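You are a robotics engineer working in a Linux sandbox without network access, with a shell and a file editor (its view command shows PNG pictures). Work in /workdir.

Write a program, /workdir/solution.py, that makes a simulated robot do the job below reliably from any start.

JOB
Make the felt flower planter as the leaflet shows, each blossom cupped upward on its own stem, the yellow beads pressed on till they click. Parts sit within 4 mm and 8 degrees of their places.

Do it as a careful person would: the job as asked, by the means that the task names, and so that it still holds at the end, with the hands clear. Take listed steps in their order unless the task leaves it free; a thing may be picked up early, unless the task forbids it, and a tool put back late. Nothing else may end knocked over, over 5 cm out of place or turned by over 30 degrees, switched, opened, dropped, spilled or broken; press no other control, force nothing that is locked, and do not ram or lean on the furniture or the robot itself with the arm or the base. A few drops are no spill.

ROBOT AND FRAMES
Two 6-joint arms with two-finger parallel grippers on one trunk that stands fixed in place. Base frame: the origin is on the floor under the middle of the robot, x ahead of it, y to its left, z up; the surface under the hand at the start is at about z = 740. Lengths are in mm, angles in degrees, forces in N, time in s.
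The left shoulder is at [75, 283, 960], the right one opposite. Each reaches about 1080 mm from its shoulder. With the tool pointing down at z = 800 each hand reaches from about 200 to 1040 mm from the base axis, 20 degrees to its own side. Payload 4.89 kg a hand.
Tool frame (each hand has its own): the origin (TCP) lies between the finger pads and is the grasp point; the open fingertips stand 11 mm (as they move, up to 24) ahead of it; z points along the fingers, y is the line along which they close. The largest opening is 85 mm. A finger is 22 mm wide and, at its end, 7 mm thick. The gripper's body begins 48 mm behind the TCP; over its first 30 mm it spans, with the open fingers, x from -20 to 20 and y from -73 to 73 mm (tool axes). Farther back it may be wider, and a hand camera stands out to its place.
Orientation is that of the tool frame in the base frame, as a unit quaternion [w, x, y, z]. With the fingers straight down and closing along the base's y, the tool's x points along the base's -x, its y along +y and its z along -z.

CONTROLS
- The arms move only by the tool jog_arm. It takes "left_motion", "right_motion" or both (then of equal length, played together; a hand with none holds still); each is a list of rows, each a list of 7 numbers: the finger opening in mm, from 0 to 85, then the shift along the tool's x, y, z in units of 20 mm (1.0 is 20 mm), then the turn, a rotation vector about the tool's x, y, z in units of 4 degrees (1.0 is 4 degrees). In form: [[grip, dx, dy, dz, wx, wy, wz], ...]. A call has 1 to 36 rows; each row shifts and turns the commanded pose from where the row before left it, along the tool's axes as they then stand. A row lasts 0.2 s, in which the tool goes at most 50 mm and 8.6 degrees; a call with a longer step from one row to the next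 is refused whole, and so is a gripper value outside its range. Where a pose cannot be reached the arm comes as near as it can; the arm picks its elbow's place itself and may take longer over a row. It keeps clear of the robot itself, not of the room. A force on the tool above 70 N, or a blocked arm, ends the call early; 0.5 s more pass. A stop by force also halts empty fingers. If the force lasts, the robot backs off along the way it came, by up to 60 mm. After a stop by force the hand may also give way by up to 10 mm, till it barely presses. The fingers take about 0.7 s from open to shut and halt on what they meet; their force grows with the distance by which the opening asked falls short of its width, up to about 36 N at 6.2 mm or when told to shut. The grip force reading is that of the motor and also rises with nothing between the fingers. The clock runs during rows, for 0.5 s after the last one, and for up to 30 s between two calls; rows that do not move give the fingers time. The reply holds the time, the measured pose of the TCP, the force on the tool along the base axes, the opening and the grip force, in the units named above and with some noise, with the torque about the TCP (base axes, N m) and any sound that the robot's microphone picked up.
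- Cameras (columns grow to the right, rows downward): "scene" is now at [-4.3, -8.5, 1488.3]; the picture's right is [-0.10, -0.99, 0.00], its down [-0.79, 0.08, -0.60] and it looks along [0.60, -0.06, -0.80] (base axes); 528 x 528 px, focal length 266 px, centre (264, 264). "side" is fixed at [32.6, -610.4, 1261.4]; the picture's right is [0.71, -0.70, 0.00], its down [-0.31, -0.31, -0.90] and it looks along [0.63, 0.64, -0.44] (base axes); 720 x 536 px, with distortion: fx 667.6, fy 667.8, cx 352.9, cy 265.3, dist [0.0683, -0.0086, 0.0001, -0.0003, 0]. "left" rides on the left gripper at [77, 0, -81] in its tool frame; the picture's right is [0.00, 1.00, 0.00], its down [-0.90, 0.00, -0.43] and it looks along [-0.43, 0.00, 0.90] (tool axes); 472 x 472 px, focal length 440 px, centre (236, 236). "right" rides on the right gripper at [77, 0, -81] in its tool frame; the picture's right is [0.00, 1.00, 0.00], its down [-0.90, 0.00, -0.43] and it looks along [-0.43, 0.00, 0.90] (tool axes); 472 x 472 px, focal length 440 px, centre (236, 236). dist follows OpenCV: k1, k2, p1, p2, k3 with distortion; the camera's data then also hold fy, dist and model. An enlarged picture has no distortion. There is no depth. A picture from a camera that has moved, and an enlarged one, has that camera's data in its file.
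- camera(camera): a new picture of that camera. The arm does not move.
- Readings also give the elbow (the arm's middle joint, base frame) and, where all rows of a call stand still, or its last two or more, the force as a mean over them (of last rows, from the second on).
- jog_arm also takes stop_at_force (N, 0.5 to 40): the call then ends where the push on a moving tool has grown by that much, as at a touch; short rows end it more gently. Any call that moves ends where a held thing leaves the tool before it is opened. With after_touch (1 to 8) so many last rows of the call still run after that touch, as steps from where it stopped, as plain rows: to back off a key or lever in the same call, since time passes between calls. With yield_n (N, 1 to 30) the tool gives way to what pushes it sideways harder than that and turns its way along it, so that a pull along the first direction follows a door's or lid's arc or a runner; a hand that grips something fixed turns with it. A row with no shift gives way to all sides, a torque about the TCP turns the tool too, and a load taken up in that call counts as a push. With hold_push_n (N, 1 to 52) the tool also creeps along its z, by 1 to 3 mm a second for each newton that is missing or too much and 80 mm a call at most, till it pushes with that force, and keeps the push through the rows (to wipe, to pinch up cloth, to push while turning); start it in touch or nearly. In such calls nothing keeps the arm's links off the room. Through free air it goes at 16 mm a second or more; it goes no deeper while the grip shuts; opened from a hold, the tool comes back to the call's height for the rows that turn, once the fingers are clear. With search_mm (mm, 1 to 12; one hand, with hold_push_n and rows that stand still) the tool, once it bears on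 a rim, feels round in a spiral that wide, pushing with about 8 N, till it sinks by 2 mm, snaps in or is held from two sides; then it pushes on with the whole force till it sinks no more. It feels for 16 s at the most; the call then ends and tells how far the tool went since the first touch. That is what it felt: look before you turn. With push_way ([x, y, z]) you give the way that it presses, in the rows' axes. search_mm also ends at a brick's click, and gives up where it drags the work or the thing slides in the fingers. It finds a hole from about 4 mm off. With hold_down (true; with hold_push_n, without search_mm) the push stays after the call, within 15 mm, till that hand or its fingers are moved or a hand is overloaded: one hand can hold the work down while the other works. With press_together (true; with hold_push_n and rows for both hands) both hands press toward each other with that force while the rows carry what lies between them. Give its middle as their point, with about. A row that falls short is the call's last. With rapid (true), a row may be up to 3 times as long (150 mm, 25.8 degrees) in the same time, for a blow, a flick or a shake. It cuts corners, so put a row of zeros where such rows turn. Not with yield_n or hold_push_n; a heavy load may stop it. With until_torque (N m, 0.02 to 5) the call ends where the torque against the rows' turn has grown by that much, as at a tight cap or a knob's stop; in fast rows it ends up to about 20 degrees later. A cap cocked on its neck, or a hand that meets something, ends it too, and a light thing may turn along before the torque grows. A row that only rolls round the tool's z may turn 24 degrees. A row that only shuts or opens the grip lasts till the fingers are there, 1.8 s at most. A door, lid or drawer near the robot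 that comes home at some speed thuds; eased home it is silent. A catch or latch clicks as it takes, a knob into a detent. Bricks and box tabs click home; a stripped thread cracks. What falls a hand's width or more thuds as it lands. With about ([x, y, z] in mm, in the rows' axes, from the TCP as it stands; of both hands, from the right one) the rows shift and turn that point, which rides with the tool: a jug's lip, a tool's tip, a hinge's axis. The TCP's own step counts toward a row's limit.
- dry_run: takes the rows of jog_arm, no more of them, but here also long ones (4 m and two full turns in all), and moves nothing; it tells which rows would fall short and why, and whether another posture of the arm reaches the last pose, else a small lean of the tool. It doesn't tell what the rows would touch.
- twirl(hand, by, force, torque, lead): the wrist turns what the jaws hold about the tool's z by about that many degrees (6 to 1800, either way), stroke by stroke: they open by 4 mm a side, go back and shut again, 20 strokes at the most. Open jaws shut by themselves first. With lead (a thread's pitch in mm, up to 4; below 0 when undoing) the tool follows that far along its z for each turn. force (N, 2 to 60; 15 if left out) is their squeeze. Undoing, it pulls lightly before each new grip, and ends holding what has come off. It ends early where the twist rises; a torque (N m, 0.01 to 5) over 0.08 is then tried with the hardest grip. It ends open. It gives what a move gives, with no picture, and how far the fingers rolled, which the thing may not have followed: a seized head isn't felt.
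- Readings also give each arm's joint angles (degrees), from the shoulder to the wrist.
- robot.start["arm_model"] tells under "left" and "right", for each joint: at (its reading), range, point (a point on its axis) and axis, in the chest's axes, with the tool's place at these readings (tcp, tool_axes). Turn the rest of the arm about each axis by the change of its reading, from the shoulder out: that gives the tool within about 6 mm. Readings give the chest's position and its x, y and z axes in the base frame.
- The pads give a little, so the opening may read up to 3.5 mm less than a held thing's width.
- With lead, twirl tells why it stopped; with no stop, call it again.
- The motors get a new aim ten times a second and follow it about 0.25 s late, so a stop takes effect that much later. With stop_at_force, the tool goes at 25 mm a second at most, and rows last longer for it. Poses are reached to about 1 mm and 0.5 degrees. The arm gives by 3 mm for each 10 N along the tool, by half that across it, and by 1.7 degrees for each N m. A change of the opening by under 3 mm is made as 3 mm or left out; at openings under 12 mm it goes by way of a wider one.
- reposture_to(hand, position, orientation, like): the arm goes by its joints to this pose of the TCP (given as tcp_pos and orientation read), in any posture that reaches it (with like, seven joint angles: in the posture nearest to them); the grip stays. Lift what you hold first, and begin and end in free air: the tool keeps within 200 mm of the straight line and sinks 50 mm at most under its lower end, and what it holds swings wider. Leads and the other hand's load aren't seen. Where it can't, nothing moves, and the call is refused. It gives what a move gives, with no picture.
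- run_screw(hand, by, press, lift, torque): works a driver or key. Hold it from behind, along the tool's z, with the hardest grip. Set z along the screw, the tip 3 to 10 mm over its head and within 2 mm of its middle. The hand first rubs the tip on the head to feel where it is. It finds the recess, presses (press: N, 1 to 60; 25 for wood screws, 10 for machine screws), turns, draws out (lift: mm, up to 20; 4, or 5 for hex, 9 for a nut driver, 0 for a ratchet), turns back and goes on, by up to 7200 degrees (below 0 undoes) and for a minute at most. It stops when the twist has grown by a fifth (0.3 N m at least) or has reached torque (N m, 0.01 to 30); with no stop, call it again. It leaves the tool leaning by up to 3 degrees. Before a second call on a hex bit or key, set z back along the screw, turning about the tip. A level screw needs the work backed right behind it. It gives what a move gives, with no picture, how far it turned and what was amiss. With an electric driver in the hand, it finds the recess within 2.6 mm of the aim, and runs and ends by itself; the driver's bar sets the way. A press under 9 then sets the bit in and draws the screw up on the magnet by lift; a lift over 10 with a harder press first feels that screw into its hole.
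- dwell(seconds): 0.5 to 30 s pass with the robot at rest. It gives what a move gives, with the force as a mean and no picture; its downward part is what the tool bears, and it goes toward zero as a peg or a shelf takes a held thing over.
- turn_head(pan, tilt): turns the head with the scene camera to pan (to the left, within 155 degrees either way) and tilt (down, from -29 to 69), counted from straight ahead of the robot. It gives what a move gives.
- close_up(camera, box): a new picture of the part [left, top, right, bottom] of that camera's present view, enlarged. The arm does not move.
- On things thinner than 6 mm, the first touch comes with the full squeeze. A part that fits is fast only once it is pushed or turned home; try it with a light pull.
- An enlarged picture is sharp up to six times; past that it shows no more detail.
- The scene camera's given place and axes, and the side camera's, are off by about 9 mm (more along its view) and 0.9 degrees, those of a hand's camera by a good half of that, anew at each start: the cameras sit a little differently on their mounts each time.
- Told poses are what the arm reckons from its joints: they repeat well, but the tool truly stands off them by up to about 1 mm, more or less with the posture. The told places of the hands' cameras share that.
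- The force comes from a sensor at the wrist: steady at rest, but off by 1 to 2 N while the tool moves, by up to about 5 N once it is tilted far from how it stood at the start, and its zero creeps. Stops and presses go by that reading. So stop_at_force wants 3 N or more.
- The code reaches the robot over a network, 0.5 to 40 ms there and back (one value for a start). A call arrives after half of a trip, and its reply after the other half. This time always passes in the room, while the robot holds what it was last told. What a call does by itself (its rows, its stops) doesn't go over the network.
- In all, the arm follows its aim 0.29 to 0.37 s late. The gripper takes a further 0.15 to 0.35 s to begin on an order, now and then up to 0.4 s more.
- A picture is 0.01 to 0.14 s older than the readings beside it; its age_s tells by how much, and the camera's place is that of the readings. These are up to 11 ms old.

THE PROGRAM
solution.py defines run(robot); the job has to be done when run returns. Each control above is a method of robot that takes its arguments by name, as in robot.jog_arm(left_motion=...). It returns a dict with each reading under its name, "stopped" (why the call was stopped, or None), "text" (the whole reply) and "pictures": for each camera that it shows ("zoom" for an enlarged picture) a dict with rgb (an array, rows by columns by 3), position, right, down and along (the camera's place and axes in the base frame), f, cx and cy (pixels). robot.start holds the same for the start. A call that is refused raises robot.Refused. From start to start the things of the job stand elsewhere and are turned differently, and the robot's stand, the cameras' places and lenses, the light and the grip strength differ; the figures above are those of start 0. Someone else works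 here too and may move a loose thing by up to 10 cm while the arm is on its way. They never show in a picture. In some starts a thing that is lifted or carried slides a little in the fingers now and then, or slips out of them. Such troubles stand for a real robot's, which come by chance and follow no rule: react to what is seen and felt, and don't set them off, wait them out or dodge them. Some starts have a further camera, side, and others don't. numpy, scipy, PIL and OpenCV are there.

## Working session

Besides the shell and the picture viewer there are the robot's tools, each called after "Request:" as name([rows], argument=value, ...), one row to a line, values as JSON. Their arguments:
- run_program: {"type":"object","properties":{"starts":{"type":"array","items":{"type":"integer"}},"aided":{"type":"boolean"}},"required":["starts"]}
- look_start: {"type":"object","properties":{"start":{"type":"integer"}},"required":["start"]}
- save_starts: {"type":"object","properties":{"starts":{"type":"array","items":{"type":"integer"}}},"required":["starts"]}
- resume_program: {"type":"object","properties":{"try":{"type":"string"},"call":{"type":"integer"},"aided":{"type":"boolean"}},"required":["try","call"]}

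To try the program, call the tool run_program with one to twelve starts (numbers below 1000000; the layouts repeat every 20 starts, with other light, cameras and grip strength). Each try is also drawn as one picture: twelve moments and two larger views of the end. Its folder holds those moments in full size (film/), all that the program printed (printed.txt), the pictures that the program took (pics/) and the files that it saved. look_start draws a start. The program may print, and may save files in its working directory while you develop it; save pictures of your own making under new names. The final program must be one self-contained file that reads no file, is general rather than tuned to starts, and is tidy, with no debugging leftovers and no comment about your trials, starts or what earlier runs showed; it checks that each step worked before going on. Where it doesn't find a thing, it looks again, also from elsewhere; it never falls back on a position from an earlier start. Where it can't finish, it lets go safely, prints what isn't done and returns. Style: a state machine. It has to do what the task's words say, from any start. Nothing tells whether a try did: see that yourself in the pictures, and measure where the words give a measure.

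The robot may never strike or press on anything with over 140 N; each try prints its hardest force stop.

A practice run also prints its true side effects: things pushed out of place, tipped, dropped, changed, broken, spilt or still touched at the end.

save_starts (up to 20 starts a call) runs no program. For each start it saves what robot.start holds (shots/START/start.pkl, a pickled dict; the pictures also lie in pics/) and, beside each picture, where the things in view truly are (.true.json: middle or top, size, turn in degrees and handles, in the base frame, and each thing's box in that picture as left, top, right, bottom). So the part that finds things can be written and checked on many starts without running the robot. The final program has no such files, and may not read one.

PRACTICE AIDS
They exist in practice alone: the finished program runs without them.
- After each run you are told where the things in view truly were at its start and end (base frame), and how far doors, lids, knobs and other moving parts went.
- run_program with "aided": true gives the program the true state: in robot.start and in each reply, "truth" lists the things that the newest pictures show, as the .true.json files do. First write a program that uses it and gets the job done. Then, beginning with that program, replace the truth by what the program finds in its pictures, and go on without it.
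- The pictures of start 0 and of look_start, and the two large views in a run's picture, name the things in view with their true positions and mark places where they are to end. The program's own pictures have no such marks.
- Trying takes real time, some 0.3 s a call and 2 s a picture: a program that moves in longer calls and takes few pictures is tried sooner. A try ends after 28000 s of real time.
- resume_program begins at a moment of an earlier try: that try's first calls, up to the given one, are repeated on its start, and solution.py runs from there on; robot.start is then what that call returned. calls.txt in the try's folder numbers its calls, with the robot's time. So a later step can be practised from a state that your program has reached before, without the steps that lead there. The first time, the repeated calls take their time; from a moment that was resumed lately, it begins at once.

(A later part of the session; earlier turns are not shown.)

Request:
run_program(starts=[1,2,6])

```text
start 1: the program ran to its end; ended at 592 s after 322 calls; force stops 0; side effects: none; picture: runs/024_start1/film.png
truly, at the start (base frame, mm): short stem middle [740.0, 210.0, 802.0], turned -90.0 degrees; felt leaf middle [740.0, -10.0, 786.0], turned -90.0 degrees; large purple blossom middle [570.0, 191.0, 764.0], turned -90.0 degrees; small white blossom middle [640.0, -379.0, 764.0], turned -90.0 degrees; long stem middle [740.0, 162.0, 819.0], turned -90.0 degrees; felt leaf middle [740.0, -70.0, 786.0], turned -90.0 degrees; large pink blossom middle [658.0, 191.0, 764.0], turned -90.0 degrees; small purple blossom middle [565.0, -301.0, 764.0], turned -90.0 degrees; short stem middle [740.0, 66.0, 802.0], turned -90.0 degrees; felt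 leaf middle [740.0, -130.0, 786.0], turned -90.0 degrees; large blue blossom middle [570.0, 103.0, 764.0], turned -90.0 degrees; small pink blossom middle [640.0, -301.0, 764.0], turned -90.0 degrees; long stem middle [740.0, 114.0, 819.0], turned -90.0 degrees; felt leaf middle [740.0, -190.0, 786.0], turned -90.0 degrees; large white blossom middle [658.0, 103.0, 764.0], turned -90.0 degrees; small blue blossom middle [565.0, -379.0, 764.0], turned -90.0 degrees
truly, at the end (base frame, mm): short stem middle [623.0, 5.0, 816.0], turned -53.0 degrees; felt leaf middle [583.0, 5.0, 804.0], turned -94.0 degrees; large purple blossom middle [570.0, 191.0, 764.0], turned -90.0 degrees; small white blossom middle [640.0, -379.0, 764.0], turned -90.0 degrees; long stem middle [740.0, 162.0, 819.0], turned -90.0 degrees; felt leaf middle [583.0, -65.0, 804.0], turned -95.0 degrees; large pink blossom middle [658.0, 191.0, 764.0], turned -90.0 degrees; small purple blossom middle [565.0, -301.0, 764.0], turned -90.0 degrees; short stem middle [623.0, -135.0, 816.0], turned -97.0 degrees; felt leaf middle [583.0, -135.0, 804.0], turned -92.0 degrees; large blue blossom middle [570.0, 103.0, 764.0], turned -90.0 degrees; small pink blossom middle [640.0, -301.0, 764.0], turned -90.0 degrees; long stem middle [740.0, 114.0, 819.0], turned -90.0 degrees; felt leaf middle [583.0, -205.0, 804.0], turned -90.0 degrees; large white blossom middle [658.0, 103.0, 764.0], turned -90.0 degrees; small blue blossom middle [565.0, -379.0, 764.0], turned -90.0 degrees
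Not done: long stem of flower 2, long stem of flower 4, large purple blossom of flower 1, large blue blossom of flower 3, large pink blossom of flower 2, large white blossom of flower 4, small white blossom of flower 1, small pink blossom of flower 3, small purple blossom of flower 2, small blue blossom of flower 4, bead of flower 1, bead of flower 3, bead of flower 2, bead of flower 4

start 2: the program ran to its end; ended at 716 s after 397 calls; force stops 0; side effects: none; picture: runs/024_start2/film.png
truly, at the start (base frame, mm): short stem middle [740.0, 360.0, 802.0], turned -90.0 degrees; felt leaf middle [740.0, 140.0, 786.0], turned -90.0 degrees; large purple blossom middle [570.0, 341.0, 764.0], turned -90.0 degrees; small white blossom middle [640.0, -229.0, 764.0], turned -90.0 degrees; long stem middle [740.0, 312.0, 819.0], turned -90.0 degrees; felt leaf middle [740.0, 80.0, 786.0], turned -90.0 degrees; large pink blossom middle [658.0, 341.0, 764.0], turned -90.0 degrees; small purple blossom middle [565.0, -151.0, 764.0], turned -90.0 degrees; short stem middle [740.0, 216.0, 802.0], turned -90.0 degrees; felt leaf middle [740.0, 20.0, 786.0], turned -90.0 degrees; large blue blossom middle [570.0, 253.0, 764.0], turned -90.0 degrees; small pink blossom middle [640.0, -151.0, 764.0], turned -90.0 degrees; long stem middle [740.0, 264.0, 819.0], turned -90.0 degrees; felt leaf middle [740.0, -40.0, 786.0], turned -90.0 degrees; large white blossom middle [658.0, 253.0, 764.0], turned -90.0 degrees; small blue blossom middle [565.0, -229.0, 764.0], turned -90.0 degrees
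truly, at the end (base frame, mm): short stem middle [623.0, 155.0, 816.0], turned -116.0 degrees; felt leaf middle [583.0, 155.0, 804.0], turned -91.0 degrees; large purple blossom middle [570.0, 341.0, 764.0], turned -90.0 degrees; small white blossom middle [640.0, -229.0, 764.0], turned -90.0 degrees; long stem middle [740.0, 312.0, 819.0], turned -90.0 degrees; felt leaf middle [583.0, 85.0, 804.0], turned -92.0 degrees; large pink blossom middle [658.0, 341.0, 764.0], turned -90.0 degrees; small purple blossom middle [565.0, -151.0, 764.0], turned -90.0 degrees; short stem middle [623.0, 15.0, 816.0], turned -98.0 degrees; felt leaf middle [583.0, 15.0, 804.0], turned -94.0 degrees; large blue blossom middle [570.0, 253.0, 764.0], turned -90.0 degrees; small pink blossom middle [640.0, -151.0, 764.0], turned -90.0 degrees; long stem middle [740.0, 264.0, 819.0], turned -90.0 degrees; felt leaf middle [583.0, -55.0, 804.0], turned -89.0 degrees; large white blossom middle [658.0, 253.0, 764.0], turned -90.0 degrees; small blue blossom middle [565.0, -229.0, 764.0], turned -90.0 degrees
leaf of flower 3: it stopped 14 mm short
leaf of flower 3: it stopped 15 mm short
leaf of flower 3: it stopped 15 mm short
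leaf of flower 3: it stopped 14 mm short
leaf of flower 3: it stopped 15 mm short
leaf of flower 3: it stopped 14 mm short
Not done: long stem of flower 2, long stem of flower 4, large purple blossom of flower 1, large blue blossom of flower 3, large pink blossom of flower 2, large white blossom of flower 4, small white blossom of flower 1, small pink blossom of flower 3, small purple blossom of flower 2, small blue blossom of flower 4, bead of flower 1, bead of flower 3, bead of flower 2, bead of flower 4

start 6: the program ran to its end; ended at 634 s after 333 calls; force stops 0; side effects: none; picture: runs/024_start6/film.png
truly, at the start (base frame, mm): short stem middle [690.0, 310.0, 802.0], turned -90.0 degrees; felt leaf middle [690.0, 90.0, 786.0], turned -90.0 degrees; large purple blossom middle [520.0, 291.0, 764.0], turned -90.0 degrees; small white blossom middle [590.0, -279.0, 764.0], turned -90.0 degrees; long stem middle [690.0, 262.0, 819.0], turned -90.0 degrees; felt leaf middle [690.0, 30.0, 786.0], turned -90.0 degrees; large pink blossom middle [608.0, 291.0, 764.0], turned -90.0 degrees; small purple blossom middle [515.0, -201.0, 764.0], turned -90.0 degrees; short stem middle [690.0, 166.0, 802.0], turned -90.0 degrees; felt leaf middle [690.0, -30.0, 786.0], turned -90.0 degrees; large blue blossom middle [520.0, 203.0, 764.0], turned -90.0 degrees; small pink blossom middle [590.0, -201.0, 764.0], turned -90.0 degrees; long stem middle [690.0, 214.0, 819.0], turned -90.0 degrees; felt leaf middle [690.0, -90.0, 786.0], turned -90.0 degrees; large white blossom middle [608.0, 203.0, 764.0], turned -90.0 degrees; small blue blossom middle [515.0, -279.0, 764.0], turned -90.0 degrees
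truly, at the end (base frame, mm): short stem middle [573.0, 105.0, 816.0], turned -117.0 degrees; felt leaf middle [533.0, 105.0, 804.0], turned 87.0 degrees; large purple blossom middle [520.0, 291.0, 764.0], turned -90.0 degrees; small white blossom middle [590.0, -279.0, 764.0], turned -90.0 degrees; long stem middle [690.0, 262.0, 819.0], turned -90.0 degrees; felt leaf middle [533.0, 35.0, 804.0], turned -90.0 degrees; large pink blossom middle [608.0, 291.0, 764.0], turned -90.0 degrees; small purple blossom middle [515.0, -201.0, 764.0], turned -90.0 degrees; short stem middle [573.0, -35.0, 816.0], turned -116.0 degrees; felt leaf middle [533.0, -35.0, 804.0], turned -89.0 degrees; large blue blossom middle [520.0, 203.0, 764.0], turned -90.0 degrees; small pink blossom middle [590.0, -201.0, 764.0], turned -90.0 degrees; long stem middle [690.0, 214.0, 819.0], turned -90.0 degrees; felt leaf middle [533.0, -105.0, 804.0], turned -90.0 degrees; large white blossom middle [608.0, 203.0, 764.0], turned -90.0 degrees; small blue blossom middle [515.0, -279.0, 764.0], turned -90.0 degrees
leaf of flower 1: the fingers closed to 16.4 mm
leaf of flower 3: the right arm was stopped: stopped in row 3 (right hand): the held thing left the tool; the commanded pose is now the measured one
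Not done: long stem of flower 2, long stem of flower 4, large purple blossom of flower 1, large blue blossom of flower 3, large pink blossom of flower 2, large white blossom of flower 4, small white blossom of flower 1, small pink blossom of flower 3, small purple blossom of flower 2, small blue blossom of flower 4, bead of flower 1, bead of flower 3, bead of flower 2, bead of flower 4
```

```bash
cd /workdir; ls; ls src dev; wc -l src/*; cat dev/build.sh; ls runs | tail -12
```

```text
__pycache__
dev
pics
runs
shots
solution.py
src
start0
dev:
a.png
b.png
base.py
beadgap.py
build.sh
cal0.py
cal1.py
dbg.py
drops.py
kin.py
lib0.py
lib1.py
m.png
m1.png
m13.png
m2.png
mc.py
mc2.py
mc3.py
mont.py
o1.txt
o2.txt
off.py
ratio.py
s10.py
s11.py
s2.py
s20.py
s21.py
s22.py
s3.py
s30.py
s31.py
s32.py
s33.py
s34.py
s35.py
s36.py
s37.py
s38.py
s4.py
s5.py
s6.py
s7.py
s8.py
s9.py
scenes.png
shapes0.py
shapes1.py
show.sh
solution_run012.py
stemcases.json
sub.py
t0.py
t1.py
t2.py
t3.py
t4.py
t5.py
t6.py
t7.py
t8.py
t9.py
undefined.py

src:
a_geometry.py
b_kit.py
c_vision.py
d_finding.py
e_arm.py
f_planning.py
g_job.py
   110 src/a_geometry.py
   200 src/b_kit.py
   275 src/c_vision.py
   264 src/d_finding.py
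   235 src/e_arm.py
   359 src/f_planning.py
   651 src/g_job.py
  2094 total
#!/bin/bash
# build.sh [tail.py ...] : joins the sources into solution.py, with optional development tails
cd /workdir; cat src/*.py "$@" > solution.py; python3 -m py_compile solution.py && wc -l solution.py
022_start18
022_start19
022_start20
022_start24
022_start36
022_start38
023_start0
023_start3
023_start5
024_start1
024_start2
024_start6
```

```bash
cd /workdir; cat src/a_geometry.py src/b_kit.py
```

```text
"""Builds the felt flower planter: leaves, stems, large and small blossoms, then the beads.

Lengths are in mm and angles in degrees. A pose is a 4 x 4 matrix. Every part has its own frame,
with z along its axis and the origin at its foot.
"""
import itertools
from collections import Counter
from contextlib import suppress
from dataclasses import dataclass, replace
from enum import Enum, auto
from functools import lru_cache
from typing import Iterable

import cv2
import numpy as np
from scipy.optimize import least_squares, linear_sum_assignment
from scipy.spatial import cKDTree
from scipy.spatial.transform import Rotation

# ---------------------------------------------------------------------------------------------
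# Poses
# ---------------------------------------------------------------------------------------------

X, Y, Z = np.eye(3)
RANDOM = np.random.default_rng(0)


def pose(at=(0, 0, 0), axes=np.eye(3)):
    frame = np.eye(4)
    frame[:3, :3], frame[:3, 3] = axes, at
    return frame


def shift(x=0.0, y=0.0, z=0.0):
    return pose((x, y, z))


def turn(rotation_vector):
    return pose(axes=cv2.Rodrigues(np.radians(np.asarray(rotation_vector, float)))[0])


def rotation_vector(frame):
    return Rotation.from_matrix(frame[:3, :3]).as_rotvec(degrees=True)


def inverse(frame):
    return pose(-frame[:3, :3].T @ frame[:3, 3], frame[:3, :3].T)


def carry(frame, points):
    return np.asarray(points, float) @ frame[:3, :3].T + frame[:3, 3]


def place(frame):
    return frame[:3, 3].copy()


def length(vector):
    return float(np.linalg.norm(vector))


def unit(vector):
    return vector / max(length(vector), 1e-9)


def angle_between(a, b):
    return float(np.degrees(np.arctan2(length(np.cross(a, b)), a @ b)))


def swing(a, b):
    """The shortest turn that takes direction a to direction b."""
    axis = np.cross(a, b)
    return turn(unit(axis if length(axis) > 1e-9 else X) * angle_between(a, b))


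def lean(frame):
    return angle_between(frame[:3, 2], Z)


def heading(frame):
    """The turn about z that is left once the frame is stood upright."""
    return bearing((swing(frame[:3, 2], Z) @ frame)[:3, 0])


def wrap(angle, period=360.0):
    return (angle + period / 2) % period - period / 2


def leaning(at, yaw, slope):
    """A frame whose z leans by slope toward its own -x, as seen from above."""
    return pose(at) @ turn(Z * yaw) @ turn(Y * -slope)


def bearing(vector):
    return float(np.degrees(np.arctan2(vector[1], vector[0])))


def ring(radius, z=0.0, count=32):
    angles = np.linspace(0, 2 * np.pi, count, endpoint=False)
    return np.c_[radius * np.cos(angles), radius * np.sin(angles), np.full(count, float(z))]


def lathe(*profile):
    return np.vstack([ring(radius, z) for z, radius in profile])


def corners(low, high):
    return np.array(list(itertools.product(*zip(low, high))), float)


# ---------------------------------------------------------------------------------------------
# The kit. Its frame lies in the middle of the planter's top, with x away from the bow.
# ---------------------------------------------------------------------------------------------

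# The leaflet's flowers from left to right: stem, large blossom, small blossom.
FLOWERS = (('short', 'purple', 'white'), ('long', 'pink', 'purple'),
           ('short', 'blue', 'pink'), ('long', 'white', 'blue'))
KINDS = ('leaf', 'stem', 'large', 'small', 'bead')
BLOSSOM_COLOURS = ('pink', 'purple', 'blue', 'white')

COLUMNS = (105.0, 35.0, -35.0, -105.0)
LEAF_ROW, STEM_ROW = -22.0, 18.0
HOLES = np.array([(x, y, 0.0) for x in (LEAF_ROW, STEM_ROW) for y in COLUMNS])
EYELET_RADII = (5.0,) * 4 + (6.0,) * 4
TABLE_TOP, BOARD_TOP, RACK_TOP, STAND_TOP = -43.0, -34.0, -18.0, -24.8

# Boxes (low corner, high corner), the highest first: planter, two racks, board, table.
FIXTURES = np.array([((-42.5, -140, -60), (42.5, 140, 0)),
                     ((120, -110, -60), (150, 110, RACK_TOP)),
                     ((120, 149, -60), (150, 327, RACK_TOP)),
                     ((-90, -340, -60), (170, 340, BOARD_TOP)),
                     ((-900, -1500, -200), (900, 1500, TABLE_TOP))], float)
LABEL = (-88, 186, BOARD_TOP), (-68, 335, BOARD_TOP)
# The leaflet leans back behind the board; its foot is given from the nearest to the farthest it may stand.
LEAFLET_FEET, LEAFLET_SLOPE, LEAFLET_HEIGHT = (188.0, 197.0, 208.0, 225.0), 20.0, 280.0

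# Where the board holds the parts' feet.
HOLDERS = {'leaf': [(135, y, -32.0) for y in (90, 30, -30, -90)],
           'stem': [(135, y, BOARD_TOP) for y in (310, 262, 214, 166)],
           'large': [(x, y, STAND_TOP) for x in (53, -35) for y in (293, 205)],
           'small': [(x, y, STAND_TOP) for x in (35, -40) for y in (-200, -278)]}
BEAD_PEGS = [(114, y, BOARD_TOP) for y in (-165, -213, -261, -309)]

LEAF_DEPTH, STEM_DEPTH, PIN, FELT = 14.0, 20.0, 16.0, 3.0
STEM_LENGTHS = {'short': 105.0, 'long': 140.0}
# The radius at which the petals' middles lie, a petal's radius, and the cup's curvature and rise.
PETALS = {'large': (18.4, 10.65, 0.0075, 0.8), 'small': (12.3, 7.15, 0.0238, -0.3)}
BLADE = ((26, 3.8), (30, 7.3), (35, 10.3), (40, 11.9), (45, 12.4), (50, 11.6), (55, 10.0), (60, 7.4),
         (65, 4.3), (71, 0.4))
BEAD_HEIGHT, BEAD_RADIUS = 14.5, 7.5
# How far a part may slide down in the fingers before it leaves them.
SLIDES = {'leaf': 24, 'stem': 18, 'large': 4, 'small': 4, 'bead': 7}
FACE_AREAS = {'leaf': 750, 'stem': 1100, 'large': 2050, 'small': 930, 'bead': 200}


class Shape:
    """Convex pieces with their colours, and marks: rings that show as edges, with the way they face."""

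    def __init__(self, pieces, colours, marks=()):
        self.pieces, self.colours, self.marks = pieces, colours, list(marks)
        heights = np.vstack(pieces)[:, 2]
        self.middle = Z * (heights.min() + heights.max()) / 2
        self.top, self.size = heights.max(), np.ptp(np.vstack(pieces), axis=0).max()
        self.points = np.vstack([piece[::2] for piece in pieces] + [np.outer(np.arange(0, self.top, 5), Z)])


def leaf_shape(sunk=False):
    blade = np.array([(x, side * half, z) for x in (-2, 2) for side in (-1, 1) for z, half in BLADE], float)
    collar = lathe((LEAF_DEPTH, 6), (25.2, 6), (26, 5.2))
    peg = lathe((0, 2), (1.5, 3), (LEAF_DEPTH, 3))
    return Shape([blade] if sunk else [blade, collar, peg], ['green', 'wood', 'wood'])


def stem_shape(size, seen_from=0.0):
    """Seen at a slant, a stem has a sheen that leaves it only greenish."""
    top = STEM_LENGTHS[size]
    seat = top - PIN
    pin = lathe((max(seat, seen_from), 2.5), (top - 2.5, 2.5), (top, 1.5))
    if seen_from > seat:
        return Shape([pin], ['greenish'])
    foot = ((seen_from, 4),) if seen_from else ((0, 3), (1.5, 4))
    shaft, head = lathe(*foot, (seat - 20, 4)), lathe((seat - 20, 4), (seat - 12, 8), (seat, 8))
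    return Shape([shaft, head, pin], ['greenish'] * 3)


def blossom_shape(kind, colour):
    middle, radius, curve, rise = PETALS[kind]
    pieces = [lathe((1, 0.7 * middle), (FELT, 0.7 * middle))]
    for k in range(5):
        rim = carry(turn(Z * (72 * k - 90)), ring(radius) + X * middle)
        rim[:, 2] = rise + curve * (rim ** 2).sum(1)
        pieces.append(np.vstack([rim, rim + Z * FELT]))
    return Shape(pieces, [colour] * 6, [(ring(3.0, FELT + 0.3), Z), (ring(3.0), -Z)])


def bead_shape():
    """Its foot is the flat end with the chamfered hole; the other end is domed."""
    body = lathe((0, 5.5), (2.7, BEAD_RADIUS), (9.5, BEAD_RADIUS), (13.5, 6), (BEAD_HEIGHT, 2))
    return Shape([body], ['yellow'], [(ring(6, 13.5), Z), (ring(5.5), -Z), (ring(3.5), -Z)])


def eyelet_shape(number):
    return Shape([ring(EYELET_RADII[number])], ['brass'])


@dataclass(eq=False)
class Part:
    """kind is one of KINDS; sort is a stem's size or a blossom's colour."""

    kind: str
    sort: str
    column: int
    frame: np.ndarray = None
    rests: str = 'loose'        # in its 'holder', 'loose', in the 'hand', or 'fitted' to the planter
    last_seen: np.ndarray = None
    clicked: bool = False
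    done: bool = False

    def __post_init__(self):
        self.shape = self.seen_shape(free=True)

    def __str__(self):
        noun = 'blossom' if self.blossom else ''
        words = (self.kind, self.sort, noun) if self.blossom else (self.sort, self.kind)
        return ' '.join(filter(None, words)) + f' of flower {self.column + 1}'

    @property
    def blossom(self):
        return self.kind in PETALS

    @property
    def pegged(self):
        """Whether its foot goes into a hole."""
        return self.kind in ('leaf', 'stem')

    @property
    def colour(self):
        return self.sort if self.blossom else 'yellow' if self.kind == 'bead' else 'green'

    @property
    def period(self):
        """The turn about its axis after which the part looks the same; 0 for a round one."""
        return 72.0 if self.blossom else 180.0 if self.kind == 'leaf' else 0.0

    def seen_shape(self, free=False):
        """The shape without what is sunk in a hole."""
        sunk = not free and self.rests in ('holder', 'fitted')
        if self.kind == 'leaf':
            return leaf_shape(sunk)
        if self.kind == 'stem':
            return stem_shape(self.sort, sunk * (STEM_DEPTH if self.rests == 'fitted' else RACK_TOP - BOARD_TOP))
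        return blossom_shape(self.kind, self.sort) if self.blossom else bead_shape()

    def held_shapes(self, way, ratio):
        """How it may look in fingers that close along way. A leaf is squashed to about the ratio."""
        if self.kind != 'leaf':
            return [self.shape]
        edge_on = int(abs(way[0]) > 0.8)
        pieces, colours = self.shape.pieces[edge_on:], self.shape.colours[edge_on:]
        return [Shape([piece - np.outer(piece @ way, way) * (1 - left) for piece in pieces], colours)
                for left in np.clip(ratio, 0.63, 0.95) + np.array([0, -0.05, 0.05])]

    @property
    def goal(self):
        """Where the part's foot belongs, in the kit's frame."""
        y = COLUMNS[self.column]
        if self.kind == 'leaf':
            return shift(LEAF_ROW, y, -LEAF_DEPTH)
        if self.kind == 'stem':
            return shift(STEM_ROW, y, -STEM_DEPTH)
        return shift(STEM_ROW, y, STEM_LENGTHS[FLOWERS[self.column][0]] - STEM_DEPTH - self.travel)

    @property
    def travel(self):
        """How far the part goes from where it first meets its hole or pin till it is home."""
        return {'leaf': LEAF_DEPTH, 'stem': STEM_DEPTH, 'large': PIN, 'small': PIN - FELT,
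                'bead': PIN - 2 * FELT}[self.kind]

    def bears(self, other):
        """Whether the other part belongs on top of this one."""
        return self.column == other.column and self.kind != 'leaf' and KINDS.index(self.kind) < KINDS.index(other.kind)

    def points(self):
        return carry(self.frame, self.shape.points)

    def pieces(self):
        return [carry(self.frame, piece) for piece in self.shape.pieces]

    def gap_to(self, other):
        return cKDTree(self.points()).query(other.points())[0].min()

    def middle(self):
        return carry(self.frame, self.shape.middle)

    def posed(self, middle, yaw, slope):
        return leaning(middle, yaw, slope) @ pose(-self.shape.middle)

    def lose(self):
        self.last_seen = self.last_seen if self.frame is None else self.middle()
        self.frame, self.rests = None, 'loose'


def parts_in_order():
    """The parts in the leaflet's order; within a step the low flowers come first."""
    columns = sorted(range(4), key=lambda column: STEM_LENGTHS[FLOWERS[column][0]])
    return ([Part('leaf', '', column) for column in range(4)]
            + [Part(kind, FLOWERS[column][k], column) for k, kind in enumerate(KINDS[1:4]) for column in columns]
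            + [Part('bead', '', column) for column in columns])
```

```bash
cd /workdir; cat src/c_vision.py src/d_finding.py
```

```text
# ---------------------------------------------------------------------------------------------
# Pictures
# ---------------------------------------------------------------------------------------------

# Colours as (log red/green, log blue/green) once the light's cast is taken out.
HUES = {'pink': (0.62, 0.28), 'purple': (0.72, 0.98), 'blue': (-0.68, 0.40),
        'green': (-0.75, -0.58), 'yellow': (0.22, -1.25), 'wood': (0.27, -0.36)}


def light_cast(rgb):
    """The colour of the brighter neutral surfaces in a picture."""
    pixels = rgb.reshape(-1, 3).astype(float)
    pixels = pixels[pixels.max(1) < 250]
    bright = pixels[pixels.sum(1) >= np.percentile(pixels.sum(1), 60)]
    cast = np.median(bright / bright[:, 1:2].clip(1), axis=0)
    return cast.astype(np.float32)


def likeness(rgb, colour, cast):
    """How much each pixel looks like the colour, from 0 to 1."""
    logs = np.log(rgb / cast + 6.0)
    u, v = logs[..., 0] - logs[..., 1], logs[..., 2] - logs[..., 1]
    if colour == 'white':
        neutral = np.clip(2.0 - np.hypot(u, 1.3 * (v + 0.02)) / 0.09, 0, 1)
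        return neutral * np.clip((rgb[..., 1] - 60) / 30, 0, 1)
    if colour == 'greenish':
        return np.clip(0.35 - np.maximum(u, v) / 0.06, 0, 1)
    a, b = HUES[colour]
    along = (u * a + v * b) / (a * a + b * b)
    off = np.abs(np.degrees(np.arctan2(u * b - v * a, u * a + v * b)))
    return np.clip((along - 0.25) / 0.3, 0, 1) * np.clip((23 - off) / 8, 0, 1)


def told_frame(picture):
    return pose(picture['position'], np.c_[picture['right'], picture['down'], picture['along']])


class View:
    """A picture and the pose of its camera, whose axes are right, down and along."""

    def __init__(self, picture, frame, cast):
        self.rgb = cv2.GaussianBlur(np.ascontiguousarray(picture['rgb'], np.float32), (0, 0), 0.8)
        self.frame, self.cast = frame, cast
        self.focal = picture['f']
        self.centre = np.array([picture['cx'], picture['cy']]) - 0.5
        self.size = np.array(self.rgb.shape[1::-1])

    def thinned(self, step):
        """The view with only every so many pixels."""
        cx, cy = self.centre / step + 0.5
        return View({'rgb': self.rgb[::step, ::step], 'f': self.focal / step, 'cx': cx, 'cy': cy}, self.frame, self.cast)

    def depth(self, points):
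        return (np.asarray(points) - self.frame[:3, 3]) @ self.frame[:3, 2]

    def project(self, points):
        local = (np.asarray(points) - self.frame[:3, 3]) @ self.frame[:3, :3]
        return self.centre + self.focal * local[..., :2] / np.maximum(local[..., 2:], 5.0)

    def on_level(self, pixels, z):
        slopes = (np.asarray(pixels, float) - self.centre) / self.focal
        rays = slopes @ self.frame[:3, :2].T + self.frame[:3, 2]
        return self.frame[:3, 3] + rays * (z - self.frame[2, 3]) / np.minimum(rays[..., 2:], -1e-3)

    def shows(self, pixels, margin=0):
        return np.all((pixels >= margin) & (pixels <= self.size - 1 - margin), axis=-1)

    def box(self, points, margin):
        """A square part of the picture that shows the points with a margin (mm) round them."""
        pixels = self.project(points).clip(0, self.size)
        low, high = pixels.min(0), pixels.max(0)
        half = (high - low).max() / 2 + margin * self.focal / max(self.depth(points).mean(), 50)
        half = int(np.clip(half, self.size.min() / 12 + 1, self.size.min() / 2))
        u, v = np.clip(np.round((low + high) / 2), half, self.size - half).astype(int).tolist()
        return [u - half, v - half, u + half, v + half]

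    @staticmethod
    def sample(pixels, picture):
        return cv2.remap(picture, pixels.astype(np.float32), None, cv2.INTER_LINEAR)

    def mask(self, colour):
        return likeness(self.rgb, colour, self.cast).astype(np.float32)

    def cover(self, pieces):
        """Marks the pixels that these convex pieces cover."""
        covered = np.zeros(self.rgb.shape[:2], np.uint8)
        for piece in pieces:
            hull = cv2.convexHull(self.project(piece).clip(-3e4, 3e4).astype(np.float32))
            cv2.fillConvexPoly(covered, np.round(hull * 16).astype(np.int32), 1, shift=4)
        return covered

    def lookup(self, picture, pixels):
        column, row = np.moveaxis(np.clip(np.round(pixels).astype(int), 0, self.size - 1), -1, 0)
        return picture[row, column]


# ---------------------------------------------------------------------------------------------
# Fitting a shape's outline to a picture
# ---------------------------------------------------------------------------------------------

def hull_points(view, piece, frame, spacing):
    """Evenly spaced points on a convex piece's silhouette, and their outward normals in the picture."""
    pixels = view.project(carry(frame, piece))
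    hull = cv2.convexHull(pixels.astype(np.float32), returnPoints=False)[:, 0]
    ends = np.roll(hull, -1)
    edges = pixels[ends] - pixels[hull]
    lengths = np.linalg.norm(edges, axis=1) + 1e-9
    travelled = np.r_[0, np.cumsum(lengths)]
    stops = np.linspace(0, travelled[-1], int(np.clip(travelled[-1] / spacing, 8, 300)), endpoint=False)
    edge = np.searchsorted(travelled, stops, side='right') - 1
    share = ((stops - travelled[edge]) / lengths[edge])[:, None]
    points = piece[hull[edge]] * (1 - share) + piece[ends[edge]] * share
    return points, edges[edge, ::-1] * (1, -1) / lengths[edge, None]


def outline(view, shape, frame, spacing):
    """Points on a shape's silhouette and marks, with their normals and colours."""
    covered = view.cover([carry(frame, piece) for piece in shape.pieces])
    to_camera = unit(carry(inverse(frame), place(view.frame)))
    marks = [(mark, 'mark') for mark, facing in shape.marks if facing @ to_camera > 0.2]
    found = []
    for piece, colour in [*zip(shape.pieces, shape.colours), *marks]:
        points, normals = hull_points(view, piece, frame, spacing)
        pixels = view.project(carry(frame, points))
        keep = view.shows(pixels, 3) & ((view.lookup(covered, pixels + 2.0 * normals) == 0) | (colour == 'mark'))
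        found.append((points[keep], normals[keep], np.full(keep.sum(), colour, 'U8')))
    return [np.concatenate(column) for column in zip(*found)]


class EdgeLines:
    """Short lines across a shape's outline in one view, scored for where its edge may lie."""

    STEP = 0.5

    def __init__(self, view, shape, frame, reach, hiders):
        self.view = view
        self.scale = view.focal / view.depth(carry(frame, shape.middle))
        points, normals, colours = outline(view, shape, frame, max(2.0, 0.5 * self.scale))
        pixels = view.project(carry(frame, points))
        hidden = cv2.dilate(view.cover(hiders), np.ones((5, 5), np.uint8))
        free = view.lookup(hidden, pixels) == 0
        self.points, self.normals, self.pixels = points[free], normals[free], pixels[free]
        count = int(np.ceil((reach * self.scale + 4) / self.STEP))
        self.offsets = np.arange(-count, count + 1) * self.STEP
        if len(self.points):
            self.score(colours[free], hidden)

    def score(self, colours, hidden):
        pixels = self.pixels[:, None] + self.normals[:, None] * self.offsets[None, :, None]
        profile = self.view.sample(pixels, self.view.rgb)
        inside = np.zeros(profile.shape[:2])
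        for colour in set(colours):
            lines = profile[colours == colour]
            if colour == 'brass':
                blue = lines[..., 2]
                inside[colours == colour] = np.clip((0.9 - blue / blue.max(1, keepdims=True).clip(1)) / 0.25, 0, 1)
            elif colour != 'mark':
                inside[colours == colour] = likeness(lines, colour, self.view.cast)
        near = sum(np.roll(inside, k, 1) - np.roll(inside, -k, 1) for k in (3, 5, 7)) / 3
        floor = np.where(np.isin(colours, ('white', 'mark')), 0.4, 0.08)[:, None]
        slope = np.linalg.norm(np.gradient(np.sqrt(profile + 10), axis=1), axis=2) / self.STEP
        self.scores = np.tanh(slope / 1.2) * np.maximum(near, floor) * (slope > 0.12)
        self.scores *= (self.view.lookup(hidden, pixels) == 0) & self.view.shows(pixels, 1)
        self.scores[:, :7] = self.scores[:, -7:] = 0
        self.slope = slope

    def travel(self, frame):
        """How far the pose moves each line's point along its line, in pixels."""
        return ((self.view.project(carry(frame, self.points)) - self.pixels) * self.normals).sum(1)

    def support(self, frame, slack):
        """The sum of the best scores within slack (mm) of the pose."""
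        span = int(slack * self.scale / self.STEP) + 1
        index = np.round((self.travel(frame) - self.offsets[0]) / self.STEP).astype(int)
        index = (index[:, None] + np.arange(-span, span + 1)).clip(0, len(self.offsets) - 1)
        return np.take_along_axis(self.scores, index, 1).max(1).sum()

    def edges(self, frame, width):
        """The best edge on each line within about width (mm) of the pose, its score and its slope."""
        away = (self.offsets - self.travel(frame)[:, None]) / max(width * self.scale, 1.2)
        before, after = np.roll(self.slope, 1, 1), np.roll(self.slope, -1, 1)
        peaks = self.scores * ((self.slope >= before) & (self.slope > after))
        best = np.argmax(peaks * np.exp(-0.5 * away ** 2), axis=1)
        at = np.arange(len(best)), best
        bend = np.minimum(before[at] - 2 * self.slope[at] + after[at], -1e-6)
        fine = np.clip(0.5 * (before[at] - after[at]) / bend, -0.5, 0.5)
        return self.offsets[best] + fine * self.STEP, peaks[at], self.slope[at]


@dataclass
class Fit:
    """share is the part of the outline that lies on an edge; contrast weighs that by how clear the edges are."""

    frame: np.ndarray
    share: float = 0.0
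    contrast: float = 0.0
    count: int = 0

    @property
    def good(self):
        return self.share > 0.55 and self.count >= 18


def fit_shape(sights, shape, prior, spread, pivot=None, axes=None, reach=4.0):
    """Fits a pose to the shape's outline in (view, pieces that hide it) pairs.

    spread holds how far the pose may be from the prior: three shifts along the axes and three turns
    about them, round the shape's point pivot.
    """
    centre = carry(prior, shape.middle if pivot is None else pivot)
    axes = np.eye(3) if axes is None else axes
    shifts, turns = axes * spread[:3], axes * spread[3:]
    about_centre = pose(-centre) @ prior

    def posed(change):
        return pose(centre + shifts @ change[:3]) @ turn(turns @ change[3:]) @ about_centre

    change = np.zeros(6)
    for stage, width in enumerate((reach / 2, reach / 4, 0.5, 0.25)):
        groups = [EdgeLines(view, shape, posed(change), 2 * width + 0.5, hiders) for view, hiders in sights]
        groups = [group for group in groups if len(group.points)]
        if sum(len(group.points) for group in groups) < 12:
            return Fit(prior)
        if stage == 0:
            change = best_slide(groups, posed, shifts, reach)
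            width = min(width, 1.2)
        for narrowing in (1.0, 0.8, 0.6):
            change = refine(groups, posed, change, width * narrowing)
    hits, contrasts = [], []
    for group in groups:
        found, strength, slope = group.edges(posed(change), 0.3)
        miss = (found - group.travel(posed(change))) / max(0.3 * group.scale, 0.9)
        hits.append(np.exp(-0.5 * miss ** 2) * (strength > 0.04))
        contrasts.append(hits[-1] * np.tanh((slope / 0.45) ** 2))
    hits = np.concatenate(hits)
    return Fit(posed(change), hits.mean(), np.concatenate(contrasts).mean(), len(hits))


def ending_at_foot(view, frames, across):
    """Of a stem's poses as it swings toward the camera, the one whose foot lies where the green ends, if that shows."""
    ends = view.project([carry(frame, Z * 1.5) + 4 * np.cross(frame[:3, 2], across) for frame in frames])
    green = np.cumsum(view.lookup(view.mask('greenish'), ends) * view.shows(ends) - 0.5)
    best = np.argmax(green - np.minimum.accumulate(green))
    return [frames[best]] if view.shows(ends[best], 6) else []


def best_slide(groups, posed, shifts, reach):
    """Tries shifts across the first view and keeps the one that meets the most edges."""
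    ways = np.linalg.pinv(groups[0].view.frame[:3, :2].T @ shifts)
    steps = np.linspace(-reach, reach, 17)
    slides = [np.r_[ways @ step, 0, 0, 0] for step in itertools.product(steps, steps)]
    total = sum(len(group.points) for group in groups)

    def worth(slide):
        frame = posed(slide)
        return sum(group.support(frame, reach / 16) for group in groups) / total - 0.004 * slide @ slide

    return max(slides, key=worth)


def refine(groups, posed, change, width):
    """One robust Gauss-Newton step toward the nearest edges."""
    frames = [posed(change)] + [posed(change + 0.01 * step) for step in np.eye(6)]
    normal, pull = np.eye(6), -change
    for group in groups:
        found, strength, _ = group.edges(frames[0], width)
        travels = np.array([group.travel(frame) for frame in frames])
        slopes, miss = (travels[1:] - travels[0]) / 0.01, found - travels[0]
        noise = max(0.2 * group.scale, 0.6)
        weight = np.minimum(strength / 0.4, 1) / (1 + (miss / max(width * group.scale, 0.7)) ** 2) ** 2 / noise ** 2
        normal = normal + (slopes * weight) @ slopes.T
        pull = pull + (slopes * weight) @ miss
    return change + np.linalg.solve(normal, pull)


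# ---------------------------------------------------------------------------------------------
# Finding the kit and calibrating a hand camera on the planter's holes
# ---------------------------------------------------------------------------------------------

def match_kit(view, around, span, cell):
    """The kit's pose that best explains the green and bright colours in the head's picture."""
    xs, ys = (np.arange(-half, half, cell) for half in np.add(span, 420))
    vivid = np.maximum.reduce([view.mask(colour) for colour in ('pink', 'purple', 'blue')])
    clues = ((vivid, STAND_TOP + 7, 9, HOLDERS['large'] + HOLDERS['small']),
             (view.mask('green'), 18, 4, HOLDERS['leaf'] + HOLDERS['stem']),
             (view.mask('purple'), -17, 3, [(-42.5, y, 0) for y in (-125, -70, 70, 125)]))
    maps = []
    for mask, z, blur, spots in clues:
        grid = np.stack(np.broadcast_arrays(xs[:, None], ys[None], z), axis=-1) + around
        level = view.sample(view.project(grid), mask)
        peaks = cv2.GaussianBlur(level, (0, 0), blur / cell) - cv2.GaussianBlur(level, (0, 0), 4 * blur / cell)
        maps.append((peaks, np.array(spots, float)))
    edge, size = int(420 / cell), (2 * np.array(span) / cell).astype(int)
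    best = (-np.inf, None)
    for yaw in np.arange(-45, 45.1, cell / 4):
        total = np.zeros(size, np.float32)
        for peaks, spots in maps:
            for i, j in np.round(carry(turn(Z * yaw), spots)[:, :2] / cell).astype(int) + edge:
                total += peaks[i:i + size[0], j:j + size[1]]
        i, j = np.unravel_index(total.argmax(), size)
        best = max(best, (total[i, j], pose(around + (xs[i + edge], ys[j + edge], 0)) @ turn(Z * yaw)),
                   key=lambda pair: pair[0])
    return best[1] if best[0] > 2.0 else None


def sort_holders(view, kit, parts):
    """Gives each part the holder on which the head's picture shows its colour or length."""
    masks = {colour: view.mask(colour) for colour in BLOSSOM_COLOURS + ('green',)}

    def amount(colour, points):
        return view.lookup(masks[colour], view.project(carry(kit, points))).mean()

    def evidence(part, spot):
        if part.blossom:
            return amount(part.sort, ring(PETALS[part.kind][0] * 0.8, 5) + spot)
        if part.sort == 'long':
            head = np.outer(np.arange(112, 125), Z) + spot
            return max(amount('green', head + Y * aside) for aside in range(-8, 9, 2))
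        return 0.0

    for kind, spots in HOLDERS.items():
        group = [part for part in parts if part.kind == kind]
        costs = [[1e-7 * (spot[1] - COLUMNS[part.column]) ** 2 - evidence(part, spot) for spot in spots]
                 for part in group]
        for row, column in zip(*linear_sum_assignment(costs)):
            group[row].frame, group[row].rests = kit @ pose(spots[column]), 'holder'


def dark_spots(view, z):
    """Where round, dark spots the size of an eyelet lie on a bright level at this height."""
    blue = view.rgb[..., 2]
    ground = cv2.morphologyEx(blue, cv2.MORPH_CLOSE, np.ones((45, 45), np.uint8))
    count, labels = cv2.connectedComponents((blue < 0.7 * ground).astype(np.uint8))
    spots = []
    for label in np.flatnonzero(np.bincount(labels.ravel(), minlength=count)[1:] > 30) + 1:
        points = view.on_level(np.argwhere(labels == label)[:, ::-1], z)
        low, high = np.sqrt(np.linalg.eigvalsh(np.cov(points[:, :2].T)).clip(0))
        if 1.7 < low and high < min(4.2, 1.35 * low):
            spots.append(points.mean(0))
    return np.array(spots).reshape(-1, 3)


def match_holes(view, kit, reach):
    """The kit's pose shifted and turned onto the holes in the picture, or None."""
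    spots, holes = dark_spots(view, kit[2, 3]), carry(kit, HOLES)
    best = (2.0, None, None)
    for spot, hole in itertools.product(spots, holes):
        if length(spot - hole) < reach:
            gaps = np.linalg.norm(holes[:, None] + spot - hole - spots, axis=2)
            near = gaps.min(1) < 12
            worth = near.sum() - 0.01 * length(spot - hole)
            best = max(best, (worth, holes[near], spots[gaps.argmin(1)[near]]), key=lambda entry: entry[0])
    _, holes, spots = best
    if holes is None:
        return None
    a, b = holes - holes.mean(0), spots - spots.mean(0)
    yaw = np.degrees(np.arctan2(np.cross(a, b)[:, 2].sum(), (a * b).sum()))
    return pose(spots.mean(0)) @ turn(Z * yaw) @ pose(-holes.mean(0)) @ kit


def eyelet_pixels(view, kit, numbers):
    """Those of the holes that show well, each as its number and the pixel of its middle."""
    fits = [fit_shape([(view, [])], eyelet_shape(number), kit @ pose(HOLES[number]), (4, 4, 12, 0, 0, 0), reach=5)
            for number in numbers]
    return [(number, view.project(place(fit.frame))) for number, fit in zip(numbers, fits) if fit.good]


def solve_mount(shots, mount, kit):
    """The camera's pose on the tool and the kit's pose from (tool pose, view, eyelets) shots."""
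    def unpack(x):
        return mount @ pose(x[:3]) @ turn(x[3:6]), pose(x[6:9]) @ kit @ turn(Z * x[9])

    def misses(x):
        camera, planter = unpack(x)
        errors = [x[:6] / (60, 60, 60, 6, 6, 6)]
        for tool, view, eyelets in shots:
            for number, pixel in eyelets:
                local = carry(inverse(tool @ camera) @ planter, HOLES[number])
                errors.append(local[:2] - (pixel - view.centre) / view.focal * local[2])
        return np.concatenate(errors)

    result = least_squares(misses, least_squares(misses, np.zeros(10)).x, loss='soft_l1', f_scale=0.25)
    return (*unpack(result.x), float(np.sqrt(np.mean(result.fun[6:] ** 2))))


# ---------------------------------------------------------------------------------------------
# Finding loose parts
# ---------------------------------------------------------------------------------------------

# The slopes that a bead comes to rest at, the step of the turns tried and how far the slope may be off.
BEAD_ATTITUDES = ((0, 360, 0), (90, 20, 0), (145, 30, 8), (172, 120, 8), (118, 30, 8), (55, 30, 12), (25, 60, 12))


def on_support(view, kit, pixel):
    """The spot on the table or a fixture that the pixel shows."""
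    for low, high in FIXTURES:
        point = view.on_level(pixel, kit[2, 3] + high[2])
        local = carry(inverse(kit), point)[:2]
        if np.all((local > low[:2]) & (local < high[:2])):
            break
    return point


def heights(kit, points):
    """How high each point is over the table or the fixture beneath it."""
    local = carry(inverse(kit), points)
    over = (local[:, None, :2] > FIXTURES[:, 0, :2] + 1) & (local[:, None, :2] < FIXTURES[:, 1, :2] - 1)
    return local[:, 2] - FIXTURES[over.all(2).argmax(1), 1, 2]


def in_hole(kit, frame):
    """Whether a part stands with its foot sunk in the planter or a rack."""
    return lean(frame) < 12 and -24 < heights(kit, [place(frame)])[0] < -9


def settled(kit, part, frame):
    """The frame moved up or down till the part rests on what is under it, if it nearly does."""
    gap = heights(kit, carry(frame, part.shape.points)).min()
    return shift(z=-gap) @ frame if abs(gap) < 3.5 else frame


def disc(size):
    return cv2.getStructuringElement(cv2.MORPH_ELLIPSE, (int(size) | 1,) * 2)


def among_curves(view, scale, ignored):
    """Marks what lies among curved edges, which is all that shows of white felt on the planter or the table."""
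    down, right = np.gradient(cv2.GaussianBlur(np.sqrt(view.rgb.mean(2) + 10), (0, 0), max(0.35 * scale, 0.6)))
    slope, doubled = np.hypot(down, right) * scale, 2 * np.arctan2(down, right)
    edges = (slope - cv2.blur(slope, (int(6 * scale) + 1,) * 2) > max(0.025, 2.5 * np.median(slope))) & ~ignored
    total, cos, sin = (cv2.GaussianBlur(np.float32(edges * factor), (0, 0), 6 * scale)
                       for factor in (1, np.cos(doubled), np.sin(doubled)))
    curved = np.uint8(edges & (np.hypot(cos, sin) < 0.8 * total))
    return cv2.morphologyEx(curved, cv2.MORPH_CLOSE, disc(24 * scale)) > 0


class Sighting:
    """A patch in a view, with the ray through its middle and the spot where that ray ends."""

    def __init__(self, view, kit, patch):
        self.view, self.patch = view, patch
        self.spot = on_support(view, kit, np.argwhere(patch).mean(0)[::-1])
        self.ray = unit(self.spot - place(view.frame))
        self.area = patch.sum() * (view.depth(self.spot) / view.focal) ** 2
        self.hiders = []

    def over_spot(self, heights):
        return self.spot + np.outer(heights, self.ray / self.ray[2])

    def misses(self, point):
        return length(np.cross(point - self.spot, self.ray))


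def sightings_in(view, kit, part, others, hand):
    """The patches of the part's colour and size that neither the other parts nor the hand account for."""
    scale = view.focal / view.depth(view.on_level(view.centre, kit[2, 3]))
    white = part.colour == 'white'
    known = hand + [piece for other in others if white or other.colour == part.colour for piece in other.pieces()]
    if white or part.kind == 'bead':
        known += [carry(kit, points) for points in [corners(*LABEL)] + [ring(6) + hole for hole in HOLES]]
    ignored = cv2.dilate(view.cover(known), disc(4 * scale)) > 0
    mask = (view.mask(part.colour) > 0.4) & ~ignored & (among_curves(view, scale, ignored) if white else True)
    mask = cv2.morphologyEx(np.uint8(mask), cv2.MORPH_OPEN, disc((9 if white else 5 if part.blossom else 2) * scale))
    count, labels = cv2.connectedComponents(cv2.dilate(mask, disc(14 * scale)) if part.colour == 'green' else mask)
    found = [Sighting(view, kit, (labels == label) & (mask > 0)) for label in range(1, count)]
    return [each for each in found
            if 0.15 < each.area / FACE_AREAS[part.kind] < 5 and carry(inverse(kit), each.spot)[0] < 245]


def crossing(*sightings):
    """The point nearest to the sightings' rays."""
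    planes = [np.eye(3) - np.outer(each.ray, each.ray) + 1e-5 * np.eye(3) for each in sightings]
    return np.linalg.solve(sum(planes), sum(plane @ each.spot for plane, each in zip(planes, sightings)))


def match_patches(sightings, part):
    """The poses in which the part covers its patches best, found by random steps that get shorter."""
    pieces = [piece for piece, colour in zip(part.shape.pieces, part.shape.colours) if colour != 'wood']
    pivot = part.shape.middle if part.kind != 'leaf' else pieces[0].mean(0)
    coarse = [(each.view.thinned(4), each.patch[::4, ::4], each.hiders) for each in sightings]
    coarse = [(view, patch, ~patch & (view.cover(hiders) == 0)) for view, patch, hiders in coarse]

    def overlap(frame):
        placed = [carry(frame, piece - pivot) for piece in pieces]
        covers = ((view.cover(placed) > 0, patch, ground) for view, patch, ground in coarse)
        return sum((cover & patch).sum() / (patch.sum() + (cover & ground).sum() + 1) for cover, patch, ground in covers)

    def climb(frame):
        best = overlap(frame)
        for size in np.geomspace(4, 0.6, 160):
            trial = pose(RANDOM.normal(0, size, 3)) @ frame @ turn(RANDOM.normal(0, size * 150 / part.shape.size, 3))
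            best, frame = max((best, frame), (overlap(trial), trial), key=lambda pair: pair[0])
        return frame

    starts = [pose(crossing(*sightings), axes) for axes in Rotation.from_quat(RANDOM.normal(size=(900, 4))).as_matrix()]
    found = sorted(map(climb, sorted(starts, key=overlap)[-7:]), key=overlap)[-3:]
    return [frame @ turn(X * flip) @ pose(-pivot) for frame in found for flip in (0, 180)]


def fit_loose(sightings, kit, part):
    """Fits a leaf, a stem or a blossom that may lie any way round."""
    sights, spread = [(each.view, each.hiders) for each in sightings], (3, 3, 3, 8, 8, 8)
    priors = match_patches(sightings, part)
    if part.pegged:
        holes = [kit @ pose(foot) for foot in [*HOLDERS['leaf'], *HOLDERS['stem'], *(HOLES - Z * part.travel)]]
        priors += sorted(holes, key=lambda frame: length((place(frame) - crossing(*sightings))[:2]))[:2]
    if part.colour == 'white':
        priors += [part.posed(crossing(*sightings), yaw, slope) for slope in (0, 180) for yaw in range(0, 72, 18)]
    best = max((fit_shape(sights, part.shape, prior, spread, reach=5) for prior in priors), key=lambda fit: fit.share)
    return fit_shape(sights, part.shape, best.frame, spread, reach=2)


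def fit_bead(sighting, kit, bead, middle):
    """Fits a bead that stands upright, lies on its side or rests on its dome."""
    sights, best = [(sighting.view, sighting.hiders)], Fit(None)
    over_supports = np.unique(heights(kit, middle + ring(6)).round(1))
    for slope, step, tilt in BEAD_ATTITUDES:
        gaps = over_supports + carry(bead.posed((0, 0, 0), 0, slope), bead.shape.points)[:, 2].min()
        spots = [middle - gap * sighting.ray / sighting.ray[2] for gap in gaps if abs(gap) < 6.5] or [middle]
        fits = [fit_shape(sights, bead.shape, bead.posed(at, yaw, slope), (3, 3, 0.1, tilt, tilt, 10), reach=3)
                for at in spots for yaw in range(0, 360, step)]
        fits = [fit for fit in fits if not slope or lean(fit.frame) > 14]
        best = max([best] + fits, key=lambda fit: fit.contrast)
        if best.contrast > 0.75:
            break
    return best


def hole_down(view, frame):
    """The bead's frame with its foot at the end with the dark hole, or None if neither end shows well."""
    facing = unit(place(view.frame) - carry(frame, Z * BEAD_HEIGHT / 2)) @ frame[:3, 2]
    if abs(facing) < 0.45:
        return None
    end = BEAD_HEIGHT * (facing > 0)
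    middle, rim = (np.median(view.lookup(view.rgb[..., 1], view.project(carry(frame, ring(radius, end)))))
                   for radius in (1.5, 4.5))
    return frame @ shift(z=BEAD_HEIGHT) @ turn(Y * 180) if (middle < 0.8 * rim) == (facing > 0) else frame
```

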